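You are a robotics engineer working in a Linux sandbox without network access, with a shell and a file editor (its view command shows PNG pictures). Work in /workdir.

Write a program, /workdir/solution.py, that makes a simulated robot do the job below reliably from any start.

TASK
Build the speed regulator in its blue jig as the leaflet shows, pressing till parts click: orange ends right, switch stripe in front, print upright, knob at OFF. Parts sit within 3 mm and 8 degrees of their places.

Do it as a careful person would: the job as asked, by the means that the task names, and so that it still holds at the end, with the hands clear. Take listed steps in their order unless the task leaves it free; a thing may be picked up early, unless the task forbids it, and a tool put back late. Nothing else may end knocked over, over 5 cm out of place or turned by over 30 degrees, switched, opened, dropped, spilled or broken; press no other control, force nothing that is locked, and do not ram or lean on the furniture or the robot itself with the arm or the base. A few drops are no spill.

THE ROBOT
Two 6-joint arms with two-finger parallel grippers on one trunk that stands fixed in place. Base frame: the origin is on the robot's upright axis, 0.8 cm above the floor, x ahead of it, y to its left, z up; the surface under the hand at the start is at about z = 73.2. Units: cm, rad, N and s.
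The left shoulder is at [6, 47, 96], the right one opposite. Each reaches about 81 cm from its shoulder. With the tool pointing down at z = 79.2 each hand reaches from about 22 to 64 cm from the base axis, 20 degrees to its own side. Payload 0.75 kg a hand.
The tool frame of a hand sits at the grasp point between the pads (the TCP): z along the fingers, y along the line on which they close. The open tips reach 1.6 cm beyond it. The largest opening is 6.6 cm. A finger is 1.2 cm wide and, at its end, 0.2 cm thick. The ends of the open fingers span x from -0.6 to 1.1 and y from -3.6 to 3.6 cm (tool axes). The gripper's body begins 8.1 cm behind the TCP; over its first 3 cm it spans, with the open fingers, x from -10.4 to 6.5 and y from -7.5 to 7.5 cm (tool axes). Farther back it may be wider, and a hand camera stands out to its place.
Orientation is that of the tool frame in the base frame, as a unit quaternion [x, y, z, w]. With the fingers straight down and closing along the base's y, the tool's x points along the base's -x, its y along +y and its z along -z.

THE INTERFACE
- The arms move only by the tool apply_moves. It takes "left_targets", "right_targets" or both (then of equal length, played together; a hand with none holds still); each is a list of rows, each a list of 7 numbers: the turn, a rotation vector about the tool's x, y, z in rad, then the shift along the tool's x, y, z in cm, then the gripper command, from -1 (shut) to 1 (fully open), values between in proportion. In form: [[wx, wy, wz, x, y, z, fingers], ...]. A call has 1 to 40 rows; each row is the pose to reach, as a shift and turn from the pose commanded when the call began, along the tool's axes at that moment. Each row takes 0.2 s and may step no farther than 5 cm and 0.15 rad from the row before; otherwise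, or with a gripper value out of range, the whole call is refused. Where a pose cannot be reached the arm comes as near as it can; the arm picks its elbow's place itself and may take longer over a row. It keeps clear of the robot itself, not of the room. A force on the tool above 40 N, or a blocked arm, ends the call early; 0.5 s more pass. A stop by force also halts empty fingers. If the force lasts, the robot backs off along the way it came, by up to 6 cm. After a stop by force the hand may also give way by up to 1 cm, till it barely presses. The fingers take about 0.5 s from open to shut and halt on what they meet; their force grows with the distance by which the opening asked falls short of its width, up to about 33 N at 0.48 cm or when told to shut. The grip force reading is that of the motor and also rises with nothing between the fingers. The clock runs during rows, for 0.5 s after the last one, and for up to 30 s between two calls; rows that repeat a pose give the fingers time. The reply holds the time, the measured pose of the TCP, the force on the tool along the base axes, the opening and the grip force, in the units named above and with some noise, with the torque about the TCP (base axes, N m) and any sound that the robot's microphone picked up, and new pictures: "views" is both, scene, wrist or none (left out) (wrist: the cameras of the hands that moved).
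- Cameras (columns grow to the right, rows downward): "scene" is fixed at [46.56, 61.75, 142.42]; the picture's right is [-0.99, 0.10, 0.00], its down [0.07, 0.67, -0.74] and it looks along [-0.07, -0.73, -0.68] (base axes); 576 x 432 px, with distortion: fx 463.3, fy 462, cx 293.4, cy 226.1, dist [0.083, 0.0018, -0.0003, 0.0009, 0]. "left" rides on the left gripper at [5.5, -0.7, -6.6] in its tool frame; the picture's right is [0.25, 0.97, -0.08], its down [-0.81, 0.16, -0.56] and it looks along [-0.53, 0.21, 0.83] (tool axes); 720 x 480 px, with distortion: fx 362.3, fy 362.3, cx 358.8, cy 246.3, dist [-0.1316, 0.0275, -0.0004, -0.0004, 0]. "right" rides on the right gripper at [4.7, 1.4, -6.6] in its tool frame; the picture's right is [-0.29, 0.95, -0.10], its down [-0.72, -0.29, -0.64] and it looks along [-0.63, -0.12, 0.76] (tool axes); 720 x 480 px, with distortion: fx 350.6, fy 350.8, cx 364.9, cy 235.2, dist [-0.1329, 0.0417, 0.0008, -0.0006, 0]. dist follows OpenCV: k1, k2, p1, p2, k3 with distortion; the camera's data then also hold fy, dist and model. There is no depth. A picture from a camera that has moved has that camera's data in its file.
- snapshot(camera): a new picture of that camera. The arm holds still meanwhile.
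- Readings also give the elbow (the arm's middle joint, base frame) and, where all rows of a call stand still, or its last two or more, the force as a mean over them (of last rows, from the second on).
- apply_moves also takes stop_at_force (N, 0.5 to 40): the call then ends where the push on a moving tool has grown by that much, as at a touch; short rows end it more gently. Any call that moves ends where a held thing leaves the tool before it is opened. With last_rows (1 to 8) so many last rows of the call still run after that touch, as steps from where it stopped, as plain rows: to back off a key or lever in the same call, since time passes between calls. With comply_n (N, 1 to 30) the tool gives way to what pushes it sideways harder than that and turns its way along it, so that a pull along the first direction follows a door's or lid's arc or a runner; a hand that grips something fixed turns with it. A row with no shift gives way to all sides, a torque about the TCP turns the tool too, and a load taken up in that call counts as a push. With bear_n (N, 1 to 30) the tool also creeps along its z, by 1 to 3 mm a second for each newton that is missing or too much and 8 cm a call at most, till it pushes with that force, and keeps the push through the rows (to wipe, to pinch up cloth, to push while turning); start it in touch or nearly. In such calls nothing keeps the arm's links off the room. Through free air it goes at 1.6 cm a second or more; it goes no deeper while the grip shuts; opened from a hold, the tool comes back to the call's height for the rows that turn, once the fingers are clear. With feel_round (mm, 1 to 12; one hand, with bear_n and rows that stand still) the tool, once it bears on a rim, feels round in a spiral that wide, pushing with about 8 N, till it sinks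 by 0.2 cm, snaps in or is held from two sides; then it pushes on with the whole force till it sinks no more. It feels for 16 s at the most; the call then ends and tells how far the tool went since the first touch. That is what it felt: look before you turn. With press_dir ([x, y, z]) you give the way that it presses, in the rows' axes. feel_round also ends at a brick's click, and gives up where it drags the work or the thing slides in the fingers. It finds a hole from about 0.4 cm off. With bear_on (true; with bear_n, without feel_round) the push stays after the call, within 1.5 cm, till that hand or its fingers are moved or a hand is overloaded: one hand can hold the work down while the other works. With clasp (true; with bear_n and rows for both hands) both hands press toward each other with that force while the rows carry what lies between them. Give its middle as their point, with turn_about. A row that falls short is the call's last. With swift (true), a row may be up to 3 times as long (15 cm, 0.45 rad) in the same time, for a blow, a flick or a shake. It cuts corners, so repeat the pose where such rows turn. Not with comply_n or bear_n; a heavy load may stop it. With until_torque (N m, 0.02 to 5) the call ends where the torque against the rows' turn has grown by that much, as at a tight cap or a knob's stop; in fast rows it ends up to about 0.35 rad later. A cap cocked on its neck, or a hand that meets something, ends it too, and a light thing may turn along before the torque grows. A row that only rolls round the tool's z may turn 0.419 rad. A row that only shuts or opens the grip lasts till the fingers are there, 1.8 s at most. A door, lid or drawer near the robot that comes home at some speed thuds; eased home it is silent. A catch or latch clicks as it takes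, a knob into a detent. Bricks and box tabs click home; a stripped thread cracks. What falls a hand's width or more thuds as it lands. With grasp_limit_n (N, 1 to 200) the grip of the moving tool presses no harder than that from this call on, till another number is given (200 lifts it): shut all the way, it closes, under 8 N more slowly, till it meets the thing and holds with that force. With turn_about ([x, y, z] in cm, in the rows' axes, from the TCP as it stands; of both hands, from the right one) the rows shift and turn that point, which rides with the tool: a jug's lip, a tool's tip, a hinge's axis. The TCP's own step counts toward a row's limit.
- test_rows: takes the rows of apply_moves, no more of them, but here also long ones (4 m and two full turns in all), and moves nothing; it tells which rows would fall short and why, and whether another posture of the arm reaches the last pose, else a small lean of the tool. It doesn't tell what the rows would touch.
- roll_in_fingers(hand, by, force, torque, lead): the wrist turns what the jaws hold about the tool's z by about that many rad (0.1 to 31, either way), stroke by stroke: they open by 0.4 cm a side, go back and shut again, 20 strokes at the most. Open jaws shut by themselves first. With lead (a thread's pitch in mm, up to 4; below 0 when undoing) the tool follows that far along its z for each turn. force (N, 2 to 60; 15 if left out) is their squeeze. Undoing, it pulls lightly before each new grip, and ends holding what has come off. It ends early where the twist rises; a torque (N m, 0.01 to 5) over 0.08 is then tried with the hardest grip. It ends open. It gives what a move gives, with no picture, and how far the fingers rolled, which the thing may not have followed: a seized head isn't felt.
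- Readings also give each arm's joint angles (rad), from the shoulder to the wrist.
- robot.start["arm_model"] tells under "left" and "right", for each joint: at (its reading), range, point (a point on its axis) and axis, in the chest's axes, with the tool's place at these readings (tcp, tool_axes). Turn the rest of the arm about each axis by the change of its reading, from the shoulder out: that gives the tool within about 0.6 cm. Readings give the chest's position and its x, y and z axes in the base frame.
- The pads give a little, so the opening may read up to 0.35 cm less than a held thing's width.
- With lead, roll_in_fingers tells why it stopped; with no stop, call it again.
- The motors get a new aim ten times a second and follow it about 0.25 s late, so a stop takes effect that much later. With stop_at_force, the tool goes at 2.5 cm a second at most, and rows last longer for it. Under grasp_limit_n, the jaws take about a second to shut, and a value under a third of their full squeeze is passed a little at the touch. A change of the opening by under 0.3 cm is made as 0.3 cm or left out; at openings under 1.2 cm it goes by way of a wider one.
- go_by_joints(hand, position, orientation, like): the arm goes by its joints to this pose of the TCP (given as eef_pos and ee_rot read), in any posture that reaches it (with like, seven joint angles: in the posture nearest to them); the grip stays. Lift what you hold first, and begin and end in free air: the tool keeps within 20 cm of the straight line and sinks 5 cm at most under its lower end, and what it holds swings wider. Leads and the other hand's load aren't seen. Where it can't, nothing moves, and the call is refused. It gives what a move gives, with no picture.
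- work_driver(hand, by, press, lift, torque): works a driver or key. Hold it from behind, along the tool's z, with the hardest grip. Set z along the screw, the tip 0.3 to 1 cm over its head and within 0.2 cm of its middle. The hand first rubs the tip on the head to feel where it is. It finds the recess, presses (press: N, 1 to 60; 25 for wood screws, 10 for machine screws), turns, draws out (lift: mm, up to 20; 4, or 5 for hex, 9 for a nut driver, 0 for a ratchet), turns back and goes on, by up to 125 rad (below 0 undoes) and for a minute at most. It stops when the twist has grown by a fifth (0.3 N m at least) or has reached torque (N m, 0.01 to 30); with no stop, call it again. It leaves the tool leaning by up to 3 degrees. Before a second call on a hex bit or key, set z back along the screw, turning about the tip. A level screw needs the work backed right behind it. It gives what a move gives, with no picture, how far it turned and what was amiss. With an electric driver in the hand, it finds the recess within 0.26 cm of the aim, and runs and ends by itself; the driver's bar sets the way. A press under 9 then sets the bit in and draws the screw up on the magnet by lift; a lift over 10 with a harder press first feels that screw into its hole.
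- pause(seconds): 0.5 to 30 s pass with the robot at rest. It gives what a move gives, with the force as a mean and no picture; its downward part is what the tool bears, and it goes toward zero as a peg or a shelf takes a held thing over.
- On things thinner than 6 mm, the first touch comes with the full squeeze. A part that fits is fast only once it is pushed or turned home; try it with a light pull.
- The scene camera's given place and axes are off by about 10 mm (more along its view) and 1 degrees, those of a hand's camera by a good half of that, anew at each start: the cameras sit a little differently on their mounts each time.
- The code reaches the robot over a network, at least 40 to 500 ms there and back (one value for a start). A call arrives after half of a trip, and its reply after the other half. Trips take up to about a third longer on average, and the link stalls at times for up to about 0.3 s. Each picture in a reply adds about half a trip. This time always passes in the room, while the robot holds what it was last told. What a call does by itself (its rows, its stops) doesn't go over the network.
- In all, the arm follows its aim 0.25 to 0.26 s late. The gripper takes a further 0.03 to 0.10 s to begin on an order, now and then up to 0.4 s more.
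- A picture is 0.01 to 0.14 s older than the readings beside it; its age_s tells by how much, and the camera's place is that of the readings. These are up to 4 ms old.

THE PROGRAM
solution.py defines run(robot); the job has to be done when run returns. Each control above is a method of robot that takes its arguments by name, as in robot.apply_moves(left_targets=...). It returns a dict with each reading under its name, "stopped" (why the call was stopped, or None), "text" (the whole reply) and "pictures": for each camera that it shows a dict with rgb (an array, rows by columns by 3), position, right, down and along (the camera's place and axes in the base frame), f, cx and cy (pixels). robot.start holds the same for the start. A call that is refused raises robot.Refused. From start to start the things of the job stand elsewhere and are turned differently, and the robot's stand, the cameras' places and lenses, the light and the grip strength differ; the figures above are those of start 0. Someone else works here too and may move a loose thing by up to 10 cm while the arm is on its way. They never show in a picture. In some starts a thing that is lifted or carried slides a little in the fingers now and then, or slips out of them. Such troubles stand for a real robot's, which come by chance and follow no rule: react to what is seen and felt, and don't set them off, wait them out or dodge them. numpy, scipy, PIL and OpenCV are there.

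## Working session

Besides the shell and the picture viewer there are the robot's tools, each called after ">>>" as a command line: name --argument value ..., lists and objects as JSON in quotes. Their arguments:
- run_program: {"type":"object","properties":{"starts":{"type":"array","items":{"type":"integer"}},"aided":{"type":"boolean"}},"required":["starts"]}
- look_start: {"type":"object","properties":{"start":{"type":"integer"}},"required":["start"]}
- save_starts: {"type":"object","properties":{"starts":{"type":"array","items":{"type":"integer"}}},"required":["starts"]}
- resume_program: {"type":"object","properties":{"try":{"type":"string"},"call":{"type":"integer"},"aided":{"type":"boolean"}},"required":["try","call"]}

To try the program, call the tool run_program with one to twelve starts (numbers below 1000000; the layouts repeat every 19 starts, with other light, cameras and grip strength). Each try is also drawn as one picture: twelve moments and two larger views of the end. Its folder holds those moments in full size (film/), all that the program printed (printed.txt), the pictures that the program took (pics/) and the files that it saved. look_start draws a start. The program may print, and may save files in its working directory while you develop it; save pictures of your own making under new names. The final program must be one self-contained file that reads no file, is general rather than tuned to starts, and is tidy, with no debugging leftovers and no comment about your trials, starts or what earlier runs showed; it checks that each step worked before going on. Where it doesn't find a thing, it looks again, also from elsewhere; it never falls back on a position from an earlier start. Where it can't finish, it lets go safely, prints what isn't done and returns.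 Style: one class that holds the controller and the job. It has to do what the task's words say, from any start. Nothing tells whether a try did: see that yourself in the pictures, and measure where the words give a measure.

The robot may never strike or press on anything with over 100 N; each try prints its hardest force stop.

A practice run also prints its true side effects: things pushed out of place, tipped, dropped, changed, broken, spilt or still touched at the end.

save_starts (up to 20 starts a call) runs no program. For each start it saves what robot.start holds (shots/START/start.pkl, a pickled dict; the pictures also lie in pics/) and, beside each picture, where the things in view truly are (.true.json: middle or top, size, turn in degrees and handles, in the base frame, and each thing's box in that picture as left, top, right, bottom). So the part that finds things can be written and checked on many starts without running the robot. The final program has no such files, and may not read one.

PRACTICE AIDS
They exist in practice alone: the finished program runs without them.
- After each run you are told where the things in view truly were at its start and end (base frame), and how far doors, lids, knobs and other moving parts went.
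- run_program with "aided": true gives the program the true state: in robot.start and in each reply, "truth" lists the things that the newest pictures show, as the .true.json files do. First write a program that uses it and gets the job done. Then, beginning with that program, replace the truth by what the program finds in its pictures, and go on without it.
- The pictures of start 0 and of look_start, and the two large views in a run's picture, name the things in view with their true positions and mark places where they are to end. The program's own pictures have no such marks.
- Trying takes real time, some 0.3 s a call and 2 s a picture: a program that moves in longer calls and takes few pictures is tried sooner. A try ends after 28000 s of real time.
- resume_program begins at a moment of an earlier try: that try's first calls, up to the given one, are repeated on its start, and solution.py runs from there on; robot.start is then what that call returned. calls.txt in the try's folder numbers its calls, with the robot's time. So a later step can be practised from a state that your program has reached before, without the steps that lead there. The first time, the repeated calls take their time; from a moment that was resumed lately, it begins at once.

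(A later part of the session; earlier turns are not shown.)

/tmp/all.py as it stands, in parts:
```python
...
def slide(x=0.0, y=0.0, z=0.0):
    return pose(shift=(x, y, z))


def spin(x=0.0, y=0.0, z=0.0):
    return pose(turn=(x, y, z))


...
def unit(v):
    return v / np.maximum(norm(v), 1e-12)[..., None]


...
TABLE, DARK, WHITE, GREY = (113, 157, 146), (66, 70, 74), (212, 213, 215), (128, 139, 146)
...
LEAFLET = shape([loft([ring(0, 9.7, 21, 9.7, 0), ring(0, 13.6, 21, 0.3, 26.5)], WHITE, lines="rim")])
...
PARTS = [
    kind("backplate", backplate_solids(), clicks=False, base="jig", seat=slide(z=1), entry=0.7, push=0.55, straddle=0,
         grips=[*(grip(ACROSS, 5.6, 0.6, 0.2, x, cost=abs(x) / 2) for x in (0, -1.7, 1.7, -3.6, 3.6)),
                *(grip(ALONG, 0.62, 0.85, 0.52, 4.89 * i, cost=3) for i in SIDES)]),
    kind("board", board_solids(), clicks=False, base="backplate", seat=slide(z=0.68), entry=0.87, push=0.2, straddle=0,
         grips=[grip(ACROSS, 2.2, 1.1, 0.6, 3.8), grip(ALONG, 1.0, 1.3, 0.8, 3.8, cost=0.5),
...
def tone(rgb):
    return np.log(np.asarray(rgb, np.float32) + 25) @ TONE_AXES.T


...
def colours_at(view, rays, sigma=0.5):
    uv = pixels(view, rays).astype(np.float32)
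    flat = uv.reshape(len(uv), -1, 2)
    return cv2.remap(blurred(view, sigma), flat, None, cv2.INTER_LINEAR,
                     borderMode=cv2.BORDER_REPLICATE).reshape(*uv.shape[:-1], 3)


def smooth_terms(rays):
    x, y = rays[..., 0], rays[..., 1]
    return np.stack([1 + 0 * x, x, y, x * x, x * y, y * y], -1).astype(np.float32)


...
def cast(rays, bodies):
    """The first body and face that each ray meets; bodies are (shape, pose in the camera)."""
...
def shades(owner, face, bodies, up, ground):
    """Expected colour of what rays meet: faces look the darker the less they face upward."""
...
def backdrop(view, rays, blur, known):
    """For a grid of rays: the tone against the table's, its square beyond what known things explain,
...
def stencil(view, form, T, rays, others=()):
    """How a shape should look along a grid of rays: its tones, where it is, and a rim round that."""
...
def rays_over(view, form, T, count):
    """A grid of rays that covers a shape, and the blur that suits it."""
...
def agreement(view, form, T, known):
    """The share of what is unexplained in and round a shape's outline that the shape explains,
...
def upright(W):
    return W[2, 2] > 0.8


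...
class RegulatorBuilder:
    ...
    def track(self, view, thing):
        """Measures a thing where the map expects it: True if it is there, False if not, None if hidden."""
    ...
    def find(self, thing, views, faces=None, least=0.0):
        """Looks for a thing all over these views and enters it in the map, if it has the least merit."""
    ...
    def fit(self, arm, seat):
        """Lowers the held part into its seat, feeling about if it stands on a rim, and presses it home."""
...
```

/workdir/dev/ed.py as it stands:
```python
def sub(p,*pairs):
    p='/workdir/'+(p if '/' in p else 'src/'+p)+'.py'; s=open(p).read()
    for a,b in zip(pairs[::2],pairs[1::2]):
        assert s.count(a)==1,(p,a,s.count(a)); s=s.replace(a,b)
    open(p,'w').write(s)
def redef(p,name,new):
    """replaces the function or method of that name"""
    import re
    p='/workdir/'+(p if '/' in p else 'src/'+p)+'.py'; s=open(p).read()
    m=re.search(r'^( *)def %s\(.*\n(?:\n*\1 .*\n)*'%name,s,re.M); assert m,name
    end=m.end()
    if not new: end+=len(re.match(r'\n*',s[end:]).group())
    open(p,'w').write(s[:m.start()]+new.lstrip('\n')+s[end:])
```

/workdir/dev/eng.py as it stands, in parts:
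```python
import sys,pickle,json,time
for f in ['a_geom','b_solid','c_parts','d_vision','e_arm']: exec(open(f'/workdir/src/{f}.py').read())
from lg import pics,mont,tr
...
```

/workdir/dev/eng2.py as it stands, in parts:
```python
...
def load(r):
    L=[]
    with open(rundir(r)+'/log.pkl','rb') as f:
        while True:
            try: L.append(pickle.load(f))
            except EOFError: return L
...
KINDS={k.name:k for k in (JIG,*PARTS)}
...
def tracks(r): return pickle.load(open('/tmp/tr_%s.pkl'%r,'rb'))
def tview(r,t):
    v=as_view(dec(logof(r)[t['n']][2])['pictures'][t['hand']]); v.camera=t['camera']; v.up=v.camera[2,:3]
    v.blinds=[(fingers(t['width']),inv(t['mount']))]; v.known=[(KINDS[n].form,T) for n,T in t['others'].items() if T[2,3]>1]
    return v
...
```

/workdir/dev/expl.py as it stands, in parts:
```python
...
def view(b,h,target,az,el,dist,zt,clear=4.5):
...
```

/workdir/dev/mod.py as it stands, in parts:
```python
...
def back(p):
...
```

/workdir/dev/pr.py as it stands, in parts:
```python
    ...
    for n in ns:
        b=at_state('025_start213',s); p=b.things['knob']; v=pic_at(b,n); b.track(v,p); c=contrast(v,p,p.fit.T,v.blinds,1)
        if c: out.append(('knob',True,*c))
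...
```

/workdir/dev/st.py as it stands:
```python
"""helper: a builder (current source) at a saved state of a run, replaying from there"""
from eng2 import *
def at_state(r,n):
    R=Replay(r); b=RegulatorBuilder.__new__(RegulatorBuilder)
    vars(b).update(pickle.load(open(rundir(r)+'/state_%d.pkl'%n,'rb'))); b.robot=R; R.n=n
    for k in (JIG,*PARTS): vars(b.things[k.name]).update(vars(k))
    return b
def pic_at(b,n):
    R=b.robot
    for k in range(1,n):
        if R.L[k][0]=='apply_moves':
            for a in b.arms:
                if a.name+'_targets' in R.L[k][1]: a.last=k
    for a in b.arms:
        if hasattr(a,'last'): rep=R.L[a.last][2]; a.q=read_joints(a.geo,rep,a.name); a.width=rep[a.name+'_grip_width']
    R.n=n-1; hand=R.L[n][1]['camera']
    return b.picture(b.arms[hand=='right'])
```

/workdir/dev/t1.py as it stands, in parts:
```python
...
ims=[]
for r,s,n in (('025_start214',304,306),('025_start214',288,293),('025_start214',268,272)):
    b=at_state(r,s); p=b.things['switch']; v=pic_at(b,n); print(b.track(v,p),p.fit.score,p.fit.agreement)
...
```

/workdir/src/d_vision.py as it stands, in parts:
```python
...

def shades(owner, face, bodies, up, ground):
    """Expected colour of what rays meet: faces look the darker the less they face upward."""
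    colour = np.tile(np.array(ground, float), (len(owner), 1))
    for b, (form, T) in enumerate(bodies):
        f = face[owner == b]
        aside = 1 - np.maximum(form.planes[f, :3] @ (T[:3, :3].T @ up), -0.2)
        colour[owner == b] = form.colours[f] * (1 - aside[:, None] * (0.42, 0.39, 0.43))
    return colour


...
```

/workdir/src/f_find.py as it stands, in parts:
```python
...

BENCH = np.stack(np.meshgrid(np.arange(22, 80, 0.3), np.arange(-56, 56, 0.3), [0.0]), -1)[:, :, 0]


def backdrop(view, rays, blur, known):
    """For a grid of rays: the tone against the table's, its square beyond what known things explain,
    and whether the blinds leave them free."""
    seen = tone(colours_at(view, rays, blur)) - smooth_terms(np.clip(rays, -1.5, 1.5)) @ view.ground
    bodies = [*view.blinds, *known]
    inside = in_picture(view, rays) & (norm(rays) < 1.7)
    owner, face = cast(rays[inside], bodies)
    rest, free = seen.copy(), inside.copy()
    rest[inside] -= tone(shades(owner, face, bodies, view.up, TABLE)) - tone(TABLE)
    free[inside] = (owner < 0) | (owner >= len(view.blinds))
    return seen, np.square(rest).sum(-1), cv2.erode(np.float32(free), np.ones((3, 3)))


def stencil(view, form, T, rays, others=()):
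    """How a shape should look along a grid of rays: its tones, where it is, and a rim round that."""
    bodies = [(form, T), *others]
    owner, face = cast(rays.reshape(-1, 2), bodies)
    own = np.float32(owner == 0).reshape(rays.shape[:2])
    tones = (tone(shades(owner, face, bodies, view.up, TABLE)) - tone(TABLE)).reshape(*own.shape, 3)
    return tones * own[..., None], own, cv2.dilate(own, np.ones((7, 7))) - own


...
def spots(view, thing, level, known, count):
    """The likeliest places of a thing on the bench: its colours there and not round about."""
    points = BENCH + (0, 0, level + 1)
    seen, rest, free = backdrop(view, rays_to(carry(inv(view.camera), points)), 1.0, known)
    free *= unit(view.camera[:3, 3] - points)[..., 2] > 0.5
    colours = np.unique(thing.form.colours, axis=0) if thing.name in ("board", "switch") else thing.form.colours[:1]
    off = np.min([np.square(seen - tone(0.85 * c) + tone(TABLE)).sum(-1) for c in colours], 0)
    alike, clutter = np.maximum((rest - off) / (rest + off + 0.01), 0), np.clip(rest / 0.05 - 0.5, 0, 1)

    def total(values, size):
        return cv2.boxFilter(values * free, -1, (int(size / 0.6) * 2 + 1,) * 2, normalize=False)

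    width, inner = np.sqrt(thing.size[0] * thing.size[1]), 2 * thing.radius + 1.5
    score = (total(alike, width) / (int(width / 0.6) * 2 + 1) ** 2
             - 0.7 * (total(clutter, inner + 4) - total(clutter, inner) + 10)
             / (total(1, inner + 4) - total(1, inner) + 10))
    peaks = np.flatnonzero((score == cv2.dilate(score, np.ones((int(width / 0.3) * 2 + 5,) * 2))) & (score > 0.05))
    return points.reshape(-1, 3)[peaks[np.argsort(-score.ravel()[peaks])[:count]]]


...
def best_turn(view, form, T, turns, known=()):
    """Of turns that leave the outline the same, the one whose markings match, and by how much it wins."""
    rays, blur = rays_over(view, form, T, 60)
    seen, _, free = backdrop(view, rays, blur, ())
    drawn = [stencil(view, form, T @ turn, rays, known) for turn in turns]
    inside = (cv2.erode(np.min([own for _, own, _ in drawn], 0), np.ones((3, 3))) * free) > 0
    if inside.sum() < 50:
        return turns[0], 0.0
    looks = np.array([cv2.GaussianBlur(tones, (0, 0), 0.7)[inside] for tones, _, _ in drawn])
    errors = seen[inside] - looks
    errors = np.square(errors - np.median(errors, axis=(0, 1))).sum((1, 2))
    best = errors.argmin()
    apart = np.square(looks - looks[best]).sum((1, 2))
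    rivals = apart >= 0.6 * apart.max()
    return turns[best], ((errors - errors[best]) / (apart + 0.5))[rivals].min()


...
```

View /tmp/m.png

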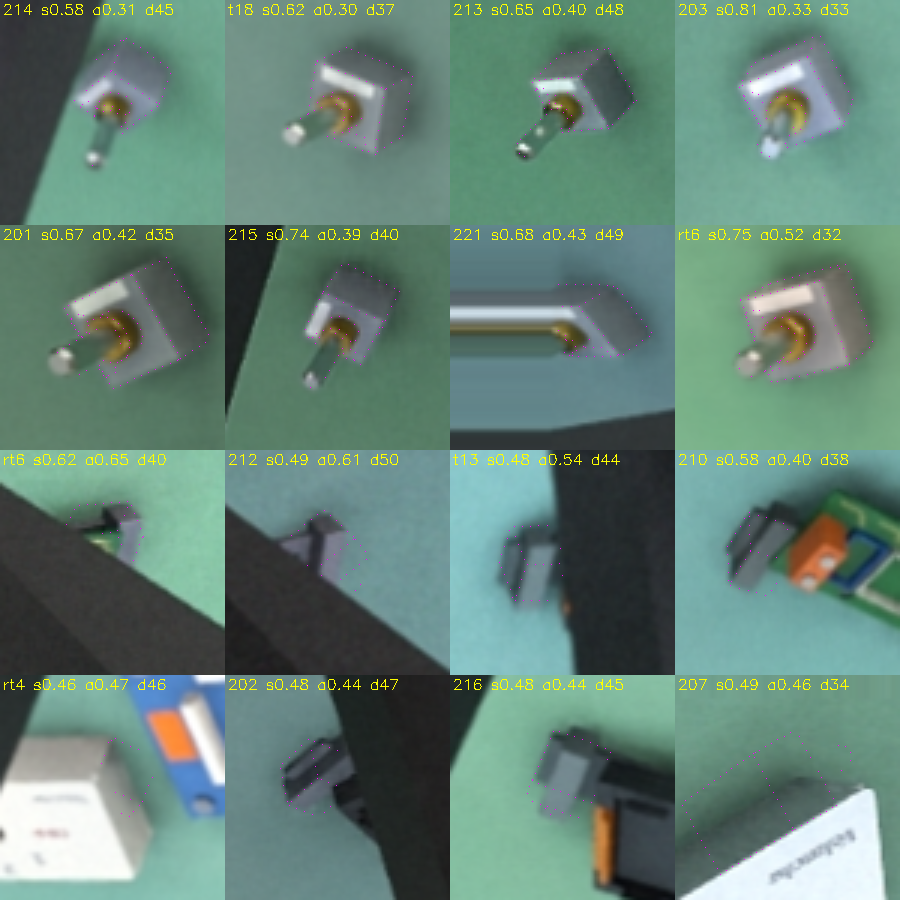

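```bash
cd /workdir/dev && export OMP_NUM_THREADS=1 OPENBLAS_NUM_THREADS=1; cat > t4.py <<'EOF'
from eng2 import *
out=[]
for f in sorted(glob.glob('/tmp/cand_*')):
    r=f[10:-4]; C=pickle.load(open(f,'rb')); V={}
    for c in C:
        if c['score']<.3: continue
        v=V[c['n']]=V.get(c['n']) or tview(r,c); known=[(KINDS[n].form,T) for n,T in c['others'].items() if T[2,3]>1]; v.blinds=v.blinds[:1]+[(LEAFLET,c['leaf'])]
        form,T=KINDS[c['name']].form,c['T']
        rays, blur = rays_over(v, form, T, 30)
        seen, rest, free = backdrop(v, rays, blur, known)
        bodies=[*v.blinds,*known]; ow,fa=cast(rays.reshape(-1,2),bodies); back=(tone(shades(ow,fa,bodies,v.up,TABLE))-tone(TABLE)).reshape(seen.shape)
        whole = stencil(v, form, T, rays)[1].sum(); tones, own, rim = stencil(v, form, T, rays, known)
        ow,fa=cast(rays.reshape(-1,2),[(form,T)]); fa=fa.reshape(own.shape); flat=tone(form.colours[fa])-tone(TABLE); solid=np.searchsorted(form.face_at,fa,'right')-1
        m=(own+rim)*free>0
        out.append(dict(r=r,n=c['n'],name=c['name'],score=c['score'],true=c['d']<1.5 and (c['turn']<.3 or c['name']!='board' and upright(c['W'])),false=c['d']>4,shown=(own*free).sum()/max(whole,1),
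            seen=seen[m].astype('f2'),back=back[m].astype('f2'),tones=tones[m].astype('f2'),flat=flat[m].astype('f2'),own=own[m]>0,solid=solid[m].astype('i1')))
pickle.dump(out,open('/tmp/ag.pkl','wb')); print(len(out))
EOF
python3 t4.py; cat > t5.py <<'EOF'
from eng2 import *
A=pickle.load(open('/tmp/ag.pkl','rb'))
def ev(label,fn,sh=lambda c:min(2*c['shown'],1)):
    s='%-14s'%label
    for name in('switch','board','knob','blue capacitor'):
        T,F,P={},{},{}
        for c in A:
            if c['name']==name and c['own'].any():
                m=c['score']*max(fn(*(c[k].astype('f4') for k in('seen','back','tones','flat')),c['own'],c),0)*sh(c)
                if c['true']: T[c['r']]=max(T.get(c['r'],0),m)
                if c['true'] and c['shown']>.9: P[c['r'],c['n']]=max(P.get((c['r'],c['n']),0),m)
                if c['false']: F[c['r']]=max(F.get(c['r'],0),m)
        f=lambda D,p:' '.join('%2.0f'%(100*x) for x in np.percentile(list(D.values()) or [0],p))
        s+=' |%s T %s V %s F %s'%(name[:2],f(T,[0,10,50]),f(P,[10,50]),f(F,[80,100]))
    print(s)
def base(w=1,slack=0,alpha=(1,),shadow=0,eps=0):
    def fn(seen,back,tones,flat,own,c):
        def sq(e,lo=0):
            e=e.copy(); e[:,0]=(e[:,0]-np.clip(e[:,0],-slack-lo,slack))*w; return (e*e).sum(1)
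        rest=sq(seen-back,shadow)
        return max((rest-sq(seen-flat-a*(tones-flat)))[own].sum() for a in alpha)/(rest.sum()+1e-3+eps*len(rest))
    return fn
if __name__=='__main__':
    ev('now',base()); ev('w.6',base(.6)); ev('w.35',base(.35)); ev('sl.1',base(1,.1)); ev('sl.2',base(1,.2)); ev('alpha',base(alpha=(.3,.65,1))); ev('a.7',base(alpha=(.7,)))
    ev('a+sl.1',base(1,.1,(.3,.65,1))); ev('a.7+sl.15',base(1,.15,(.7,))); ev('a+sl+sh',base(1,.1,(.3,.65,1),.15))
    ev('a.7+sl.15 s2',base(1,.15,(.7,)),lambda c:min(c['shown']/.8,1))
EOF
python3 t5.py
```

```text
2405
now            |sw T 18 26 43 V 21 36 F 22 41 |bo T 29 37 43 V 32 40 F  0  0 |kn T 41 53 58 V 45 54 F 35 41 |bl T 67 70 78 V 59 72 F 31 31
w.6            |sw T 29 39 50 V 32 44 F 20 39 |bo T 35 38 45 V 33 40 F  0  0 |kn T 42 52 58 V 46 54 F 32 39 |bl T 69 72 80 V 61 73 F 33 33
w.35           |sw T 35 44 54 V 38 48 F 18 35 |bo T 34 39 47 V 32 42 F  0  0 |kn T 43 50 59 V 46 54 F 29 35 |bl T 70 73 81 V 62 75 F 36 36
sl.1           |sw T 27 37 51 V 30 44 F 24 44 |bo T 31 38 45 V 33 40 F  0  0 |kn T 44 54 60 V 46 56 F 39 47 |bl T 70 74 82 V 64 76 F 31 31
sl.2           |sw T 35 45 55 V 37 49 F 24 46 |bo T 34 38 47 V 33 41 F  0  0 |kn T 45 54 62 V 46 57 F 40 52 |bl T 71 76 83 V 66 78 F 32 32
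alpha          |sw T 28 35 46 V 27 39 F 22 41 |bo T 29 37 43 V 32 40 F  0  0 |kn T 41 53 58 V 46 54 F 37 48 |bl T 69 71 79 V 60 73 F 31 31
a.7            |sw T 27 34 43 V 27 38 F 19 33 |bo T 29 37 42 V 31 39 F  0  0 |kn T 41 53 58 V 46 54 F 35 43 |bl T 68 69 77 V 58 71 F 20 20
a+sl.1         |sw T 33 42 52 V 34 46 F 24 44 |bo T 32 38 45 V 33 40 F  0  0 |kn T 44 55 61 V 47 57 F 41 52 |bl T 72 74 82 V 65 77 F 31 31
a.7+sl.15      |sw T 36 44 54 V 37 47 F 21 38 |bo T 33 38 45 V 32 40 F  0  0 |kn T 44 55 61 V 47 57 F 40 50 |bl T 72 74 83 V 65 77 F 24 24
a+sl+sh        |sw T 32 39 51 V 32 45 F 16 37 |bo T 33 36 44 V 30 39 F  0  0 |kn T 37 47 56 V 36 51 F 37 46 |bl T 73 75 82 V 66 77 F 30 30
a.7+sl.15 s2   |sw T 36 43 53 V 37 47 F 21 36 |bo T 33 38 44 V 32 40 F  0  0 |kn T 44 55 59 V 47 57 F 40 50 |bl T 72 74 82 V 65 77 F 17 17
```

```bash
cd /workdir/dev && export OMP_NUM_THREADS=1 OPENBLAS_NUM_THREADS=1; python3 - <<'EOF'
from t5 import *
ev('w.45',base(.45)); ev('w.45 a.8',base(.45,alpha=(.8,)));  ev('w.4 a.7',base(.4,alpha=(.7,))); ev('w.25',base(.25))
from ed import *
sub('f_find',
"[0.0]), -1)[:, :, 0]\n\n\ndef backdrop","[0.0]), -1)[:, :, 0]\nAREA_WEIGHTS = np.float32([0.4, 1, 1])          # over whole faces, light and shade count less than across edges\n\n\ndef backdrop",
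"    seen = tone(colours_at(view, rays, blur)) - smooth_terms(np.clip(rays, -1.5, 1.5)) @ view.ground\n",
"    seen = (tone(colours_at(view, rays, blur)) - smooth_terms(np.clip(rays, -1.5, 1.5)) @ view.ground) * AREA_WEIGHTS\n",
"tone(shades(owner, face, bodies, view.up, TABLE)) - tone(TABLE)\n","against_table(shades(owner, face, bodies, view.up))\n",
"(tone(shades(owner, face, bodies, view.up, TABLE)) - tone(TABLE))","against_table(shades(owner, face, bodies, view.up))",
"seen - tone(0.85 * c) + tone(TABLE)","seen - against_table(0.85 * c)",
"def backdrop(","def against_table(rgb):\n    return (tone(rgb) - tone(TABLE)) * AREA_WEIGHTS\n\n\ndef backdrop(",
"    looks = np.array([cv2.GaussianBlur(tones, (0, 0), 0.7)[inside] for tones, _, _ in drawn])\n    errors = seen[inside] - looks",
"    looks = np.array([cv2.GaussianBlur(tones, (0, 0), 0.7)[inside] for tones, _, _ in drawn]) / AREA_WEIGHTS\n    errors = seen[inside] / AREA_WEIGHTS - looks")
sub('d_vision',"def shades(owner, face, bodies, up, ground):","def shades(owner, face, bodies, up):","np.array(ground, float)","np.array(TABLE, float)","view.up, TABLE)","view.up)")
EOF
cat > t6.py <<'EOF'
from st import *
for r,s,n,name in (('025_start213',99,103,'board'),('025_start213',107,105,'board'),('025_start214',304,306,'switch')):
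    b=at_state(r,s); p=b.things[name]; v=pic_at(b,n); print(b.track(v,p),p.fit.score,p.fit.agreement, b.find(p,[v]),p.fit and p.fit.merit)
out=[]; rng=np.random.default_rng(0)
for r in sorted(os.listdir('../runs'))[::1]:
    if r[:3] not in('023','024'): continue
    for t in tracks(r):
        if not t['res'] or t['state']=='held' or rng.random()>(.15 if t['state']=='fitted' else .6): continue
        v=tview(r,t); p=KINDS[t['name']]; a,sh=agreement(v,p.form,t['T'],v.known)
        if sh>.25: out.append((t['name'],t['state'],a,agreement(v,p.form,t['T']@slide(*unit(rng.normal(size=2))*p.radius),v.known)[0]))
for k in sorted({o[:2] for o in out}):
    A=np.array([o[2:] for o in out if o[:2]==k]); print(k,len(A),np.percentile(A[:,0],[0,5,20,50]).round(2),np.percentile(A[:,1],[50,95]).round(2))
EOF
python3 t6.py
```

```text
w.45           |sw T 33 42 51 V 36 46 F 19 37 |bo T 35 39 46 V 33 41 F  0  0 |kn T 42 51 58 V 46 53 F 30 37 |bl T 69 73 80 V 62 75 F 35 35
w.45 a.8       |sw T 36 42 52 V 36 47 F 17 34 |bo T 35 39 46 V 32 41 F  0  0 |kn T 42 52 58 V 47 54 F 31 37 |bl T 71 73 81 V 60 74 F 31 31
w.4 a.7        |sw T 38 41 52 V 38 48 F 16 31 |bo T 34 39 46 V 32 41 F  0  0 |kn T 43 51 58 V 46 54 F 31 37 |bl T 71 73 81 V 60 74 F 29 29
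w.25           |sw T 38 45 55 V 40 50 F 18 32 |bo T 34 40 47 V 31 42 F  0  0 |kn T 44 48 59 V 45 54 F 26 31 |bl T 70 74 81 V 62 75 F 38 38
False 0.6150704116429374 0.14430581 False None
True 0.7183706960146732 0.33599445 True 0.23749879
True 0.5511387694219326 0.67825055 True 0.35929006
('backplate', 'fitted') 22 [0.57 0.59 0.61 0.66] [-0.85  0.14]
('backplate', 'loose') 82 [0.58 0.74 0.77 0.84] [-0.8   0.25]
('blue capacitor', 'loose') 81 [0.   0.67 0.8  0.85] [-0.38  0.34]
('board', 'fitted') 27 [0.14 0.22 0.38 0.52] [-3.62 -0.5 ]
('board', 'loose') 82 [0.38 0.55 0.61 0.69] [-3.67 -0.71]
('cover', 'fitted') 3 [0.85 0.85 0.87 0.89] [-0.78 -0.3 ]
('cover', 'loose') 74 [0.32 0.71 0.79 0.85] [-1.14  0.21]
('jig', 'fitted') 58 [0.38 0.51 0.61 0.74] [-1.57  0.  ]
('knob', 'loose') 70 [0.76 0.78 0.82 0.86] [-0.09  0.24]
('red capacitor', 'loose') 89 [0.7  0.8  0.86 0.89] [-0.71  0.13]
('switch', 'loose') 68 [0.57 0.62 0.68 0.74] [-0.77 -0.23]
('yellow capacitor', 'loose') 84 [0.56 0.62 0.77 0.86] [-1.48  0.2 ]
```

```bash
cd /workdir; ls runs/025_start212 | grep -v state_; tail -5 runs/025_start212/printed.txt; tail -3 runs/025_start212/calls.txt; cat dev/rec.py; cd dev; cat > fin.py <<'EOF'
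"""fin.py PREFIX: last truth of each part against the backplate"""
from eng2 import *
for r in sorted(os.listdir('../runs')):
    if any(r.startswith(p) for p in sys.argv[1:]):
        L=load(r); T={}; snaps=0; hs=set()
        for c in L:
            for t in c[2].get('truth') or []: T[t['name']]=t
            if c[2].get('heard'): snaps+='snap' in c[2]['heard']; hs.add((c[0][:4],c[2]['heard']))
        g=lambda k:[t for n,t in T.items() if k in n][0]; B=g('backplate'); s=''
        for p in PARTS[1:]:
            t=g(p.name); d=spin(z=-np.radians(B['yaw']))[:3,:3]@(np.array(t['centre'])-B['centre']); per=180 if p.either_way else 360
            s+=' %s %.1f %.1f %.1f %d;'%(p.name[:2],d[0]-p.seat[0,3],d[1],d[2],(t['yaw']-B['yaw']+per/2)%per-per/2)
        print(r[-3:],len(L),'t %.0f'%L[-1][2]['time_s'] if 'time_s' in L[-1][2] else '',snaps,s.replace('-0.0','0').replace('0.0','0').replace('0.','.'),[h for h in hs if h!=('appl','snap')] or '')
EOF
python3 fin.py 024 025
```

```text
calls.txt
film
film.png
log.pkl
pics
printed.txt
solution.py
trace.txt
real 774 cpu 95 clicks 6
384 760.7 s apply_moves
385 760.8 s snapshot
386 766.5 s apply_moves
# ---- dev: record replies
import pickle as _pk, time as _tm, traceback as _tb
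np.set_printoptions(precision=3, suppress=True, linewidth=170)
class Recorder:
    def __init__(s, robot):
        s.r=robot; s.start=robot.start; s.Refused=robot.Refused; s.f=open('log.pkl','wb'); s.n=0; s.keep('start',{},robot.start); s.truth={}
    def keep(s,name,kw,rep):
        r=dict(rep); r['pictures']={h:dict(c,rgb=cv2.imencode('.png',c['rgb'])[1]) for h,c in rep.get('pictures',{}).items()}
        _pk.dump((name,kw,r),s.f); s.f.flush(); s.last=rep
    def __getattr__(s,name):
        def call(**kw):
            rep=getattr(s.r,name)(**kw); s.n+=1; s.keep(name,kw,rep)
            for t in rep.get('truth') or []: s.truth[t['name']]=t
            return rep
        return call
200 340 t 650 6  bo 0 .1 .8 0; ye 0 .1 .9 2; re 0 0 1.0 0; bl 0 .1 1.1 1; sw 0 .1 2.1 1; co 0 0 1.5 1; kn 0 .1 3.8 1; 
201 178  1  bo .1 0 .8 1; ye .1 -.1 .9 0; re 6.2 -16.6 -1.4 -56; bl 22.1 -4.6 -.9 16; sw 26.4 -9.8 .2 33; co 16.5 8.5 -.6 -14; kn 22.1 -.7 -1.0 -54; 
202 290 t 580 6  bo 0 0 .8 -1; ye -.1 0 .8 -1; re 0 0 .9 -1; bl -.1 0 1.0 0; sw 0 0 2.1 0; co 0 0 1.5 0; kn 0 0 3.7 -2; 
203 293 t 561 6  bo 0 0 .8 -1; ye 0 0 .9 -1; re 0 0 1.0 -1; bl 0 -.1 1.1 0; sw 0 0 2.1 0; co 0 0 1.5 0; kn 0 0 3.8 -1; 
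204 369 t 701 6  bo 0 .1 .8 0; ye 0 .1 .9 0; re 0 .1 1.0 0; bl 0 0 1.1 0; sw 0 .1 2.1 0; co 0 0 1.5 0; kn 0 .1 3.8 -1; 
205 375 t 844 6  bo 0 0 .8 1; ye -.1 0 .9 0; re -.1 .1 1.0 0; bl -.1 0 1.1 0; sw 0 0 2.1 1; co 0 0 1.5 0; kn 0 0 3.8 -1; 
206 256 t 557 6  bo 0 0 .8 0; ye 0 0 .9 1; re 0 0 1.0 0; bl 0 0 1.1 0; sw 0 0 2.1 -1; co 0 0 1.5 0; kn 0 0 3.8 2; 
207 339 t 790 6  bo 0 0 .8 0; ye 0 0 .8 0; re 0 0 .9 0; bl -.1 0 1.0 0; sw 0 0 2.1 0; co 0 0 1.5 0; kn 0 0 3.7 -2; 
208 361 t 728 6  bo 0 0 .8 0; ye 0 0 .9 -1; re 0 0 1.0 0; bl 0 0 1.1 0; sw 0 0 2.1 0; co 0 0 1.5 0; kn 0 0 3.8 -1; 
209 340 t 706 6  bo .1 0 .8 0; ye .1 0 .9 1; re .1 0 1.0 1; bl .1 .1 1.1 -1; sw .1 0 2.1 0; co 0 0 1.5 0; kn .1 0 3.8 -1; 
210 369 t 689 6  bo 0 .1 .8 0; ye .1 .1 .8 1; re .1 .1 .9 0; bl 0 0 1.0 0; sw 0 .1 2.1 0; co 0 0 1.5 0; kn 0 .1 3.7 2; 
211 322 t 632 6  bo 0 0 .8 0; ye 0 0 .9 0; re -.1 .1 1.0 0; bl 0 .1 1.1 -1; sw 0 0 2.1 1; co 0 0 1.5 0; kn 0 0 3.8 0; 
212 387 t 766 6  bo 0 .1 .8 0; ye 0 0 .9 0; re 0 .1 1.0 1; bl 0 .1 1.1 0; sw 0 .1 2.1 0; co 0 0 1.5 0; kn 0 .1 3.8 2; 
213 1793 t 3850 5  bo 0 0 .8 0; ye 0 0 .8 0; re 0 .1 .9 0; bl 0 -.1 1.0 -1; sw 0 0 2.1 0; co 0 0 1.5 0; kn .4 -9.7 -1.0 -177; 
214 367  3  bo 0 0 .8 -1; ye -.1 0 .9 -1; re 0 0 1.0 0; bl -.1 0 1.1 0; sw 1.9 -12.6 -.8 118; co 16.4 1.0 -.6 3; kn 6.1 -7.0 -.9 -8; 
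215 406 t 851 6  bo 0 0 .8 0; ye 0 0 .8 0; re 0 0 .9 1; bl 0 0 1.0 0; sw 0 0 2.1 2; co 0 0 1.5 0; kn 0 0 3.7 -2; 
216 487 t 1018 6  bo -.1 0 .8 0; ye -.1 0 .9 0; re -.1 -.1 1.0 0; bl 0 0 1.1 1; sw -.1 0 2.2 0; co 0 0 1.6 0; kn -.1 0 3.8 2; 
217 327 t 721 6  bo -.1 0 .8 0; ye 0 0 .9 0; re 0 -.1 1.0 0; bl -.1 -.1 1.1 -1; sw -.1 0 2.2 0; co 0 0 1.6 0; kn -.1 0 3.8 0; 
218 517 t 981 6  bo -.1 0 .8 0; ye 0 0 .8 0; re -.1 0 .9 0; bl -.1 0 1.0 0; sw -.1 0 2.1 0; co 0 0 1.5 0; kn -.1 0 3.8 -1; 
219 422 t 888 6  bo 0 .1 .8 1; ye 0 0 .9 2; re 0 0 1.0 1; bl 0 .1 1.1 0; sw 0 .1 2.1 1; co 0 0 1.5 0; kn 0 .1 3.8 0; 
220 392 t 784 6  bo .1 .1 .8 1; ye .1 0 .8 0; re .1 .1 .9 0; bl .1 .1 1.0 1; sw .1 .1 2.1 1; co 0 0 1.5 0; kn .1 .1 3.8 0; 
221 501 t 1111 6  bo 0 0 .8 0; ye .1 0 .8 0; re .1 0 .9 0; bl 0 0 1.0 0; sw 0 0 2.1 1; co 0 0 1.5 0; kn 0 0 3.7 -4; 
222 295 t 565 6  bo 0 0 .8 -1; ye 0 0 .9 -1; re 0 .1 1.0 -1; bl -.1 0 1.1 -1; sw 0 0 2.1 -1; co 0 0 1.5 0; kn 0 0 3.8 0; 
223 469  2  bo 0 0 .8 -1; ye 0 .1 .9 -1; re -.1 .1 1.0 -2; bl -7.3 17.2 -1.2 -65; sw 18.0 -.2 .2 44; co 18.5 8.2 -.6 -1; kn 2.7 -16.5 -.9 43; 
```

```bash
cd /workdir/dev && export OMP_NUM_THREADS=1 OPENBLAS_NUM_THREADS=1; awk '$1>=356 && $1<=470' ../runs/025_start223/trace.txt | grep -v 'track' | grep -v nudge | grep -v ' load' | cut -c1-170
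```

```text
357     grip z 0.15  F [3 3 -0] w 3.37
358 PLAN red capacitor at[45.64 -2.43 .86] up[.00 -.00 1.00] z[.00 .00] yaw 120 right cost 3.9 w 2.0 lean 28 seat
364   descend x2  [.07 .08 -.02]
366     grip tipz 0.84  F [1 1 0] w 1.88
369    !! TESTDROP row 7 [-.6 .8 6.1][.07 1.14 3.40] w 0.0
370   DROPPED red capacitor
372  find red ca True 0.69 at[49.73 -2.43 .86] up[-.00 -.00 1.00] z[-.00 .00] yaw 100
374  find red ca True 0.61 at[49.69 -2.43 .86] up[-.00 .00 1.00] z[.00 .00] yaw 100
374  EXAMINED at[49.69 -2.43 .86] up[-.00 .00 1.00] z[.00 .00] yaw 100 TRUE[49.4 -2.3 1.1] yaw -80.0 tilt 0
374 PLAN red capacitor at[49.69 -2.43 .86] up[-.00 .00 1.00] z[.00 .00] yaw 100 right cost 6.6 w 0.9 lean 12 stop [28 -25] up[.00 .00 1.00]
379   descend x1  [-.03 -.01 -.06]
381     grip tip[1.19 -5.84 -.87]  F [-4 -2 1] w 0.78
386   descend x1  [.08 .01 -.03]
392     grip z -0.17  F [1 1 0] w 2.28
393 PLAN red capacitor at[28.17 -24.98 .86] up[.00 -.00 1.00] z[.00 .00] yaw -90 right cost 3.8 w 2.0 lean 28 seat
398   descend x1  [.05 .01 -.06]
400     grip tipz 0.80  F [-1 -2 2] w 1.88
406   descend x2  [.03 .00 .16]
413    !! None {'heard': 'snap'} w 1.88
413   press True 14/-.02 17/-.02 25/-.12 [.1 -.2 -.1][.01 -.07 -.00] [-0 1 25]
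415     grip [-.1 -.2 .0][-.08 -.08 .01]  F [-1 -1 -0] w 2.88
418  CHECK red capacitor None True [.2 .6 .3][-.10 -.01 .02]
418 PLAN blue capacitor at[45.22 -12.91 .96] up[-.00 -.00 1.00] z[-.00 .00] yaw 104 right cost 3.1 w 2.0 lean -16 seat
424   descend x2  [-.07 -.06 -.03]
426     grip tipz 0.67  F [-1 -1 2] w 1.88
434   descend x4  [.02 .05 -.13]
435   SLID 0.50 [-.1 12.0 .1][-.16 .01 -.22] -> [-.0 11.8 .0][-.17 .01 -.20] [1.4 1.4 .2]
437   SLID 0.72 [-1.1 -10.4 -1.4][.29 -.04 -.03] -> [-.1 -11.1 -.2][.05 -.00 .14] [.0 -4.2 .3]
438   descend x1  [-.08 .12 .06]
439   SLID 0.74 [-1.0 .3 -1.0][.22 -.04 -.23] -> [.0 -.1 .0][-.00 -.00 -.00] [.7 1.4 .2]
444     grip z 0.11  F [-0 1 0] w 3.38
445 PLAN blue capacitor at[45.61 -4.92 .96] up[-.00 -.00 1.00] z[.00 -.00] yaw 60 right cost 3.0 w 2.0 lean -16 seat
450   descend x1  [-.09 .08 -.05]
452     grip tipz 0.63  F [-1 -2 3] w 1.88
455    !! TESTDROP row 11 [-.1 .2 .1][.06 .26 1.75] w 0.0
456   DROPPED blue capacitor
458  find blue c False 0.00 
460   marks False [.0 .0 .0 .0] 
460  find blue c True 0.80 at[73.84 -3.10 .08] up[-1.00 -.00 .01] z[.94 .33] yaw 19
462  find blue c False 0.77 
462   marks False [.0 .0 .0 .0] 
464  find blue c False 0.76 
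464   marks False [.0 .0 .0 .0] 
466  find blue c False 0.80 
466   marks False [.0 .0 .0 .0] 
468  find blue c False 0.81 
468   marks False [.0 .0 .0 .0] 
468  EXAMINED at[73.20 -3.17 .55] up[-1.00 -.00 -.00] z[.94 .33] yaw 19 TRUE[72.9 -3.0 .8] yaw 14.0 tilt 90
```

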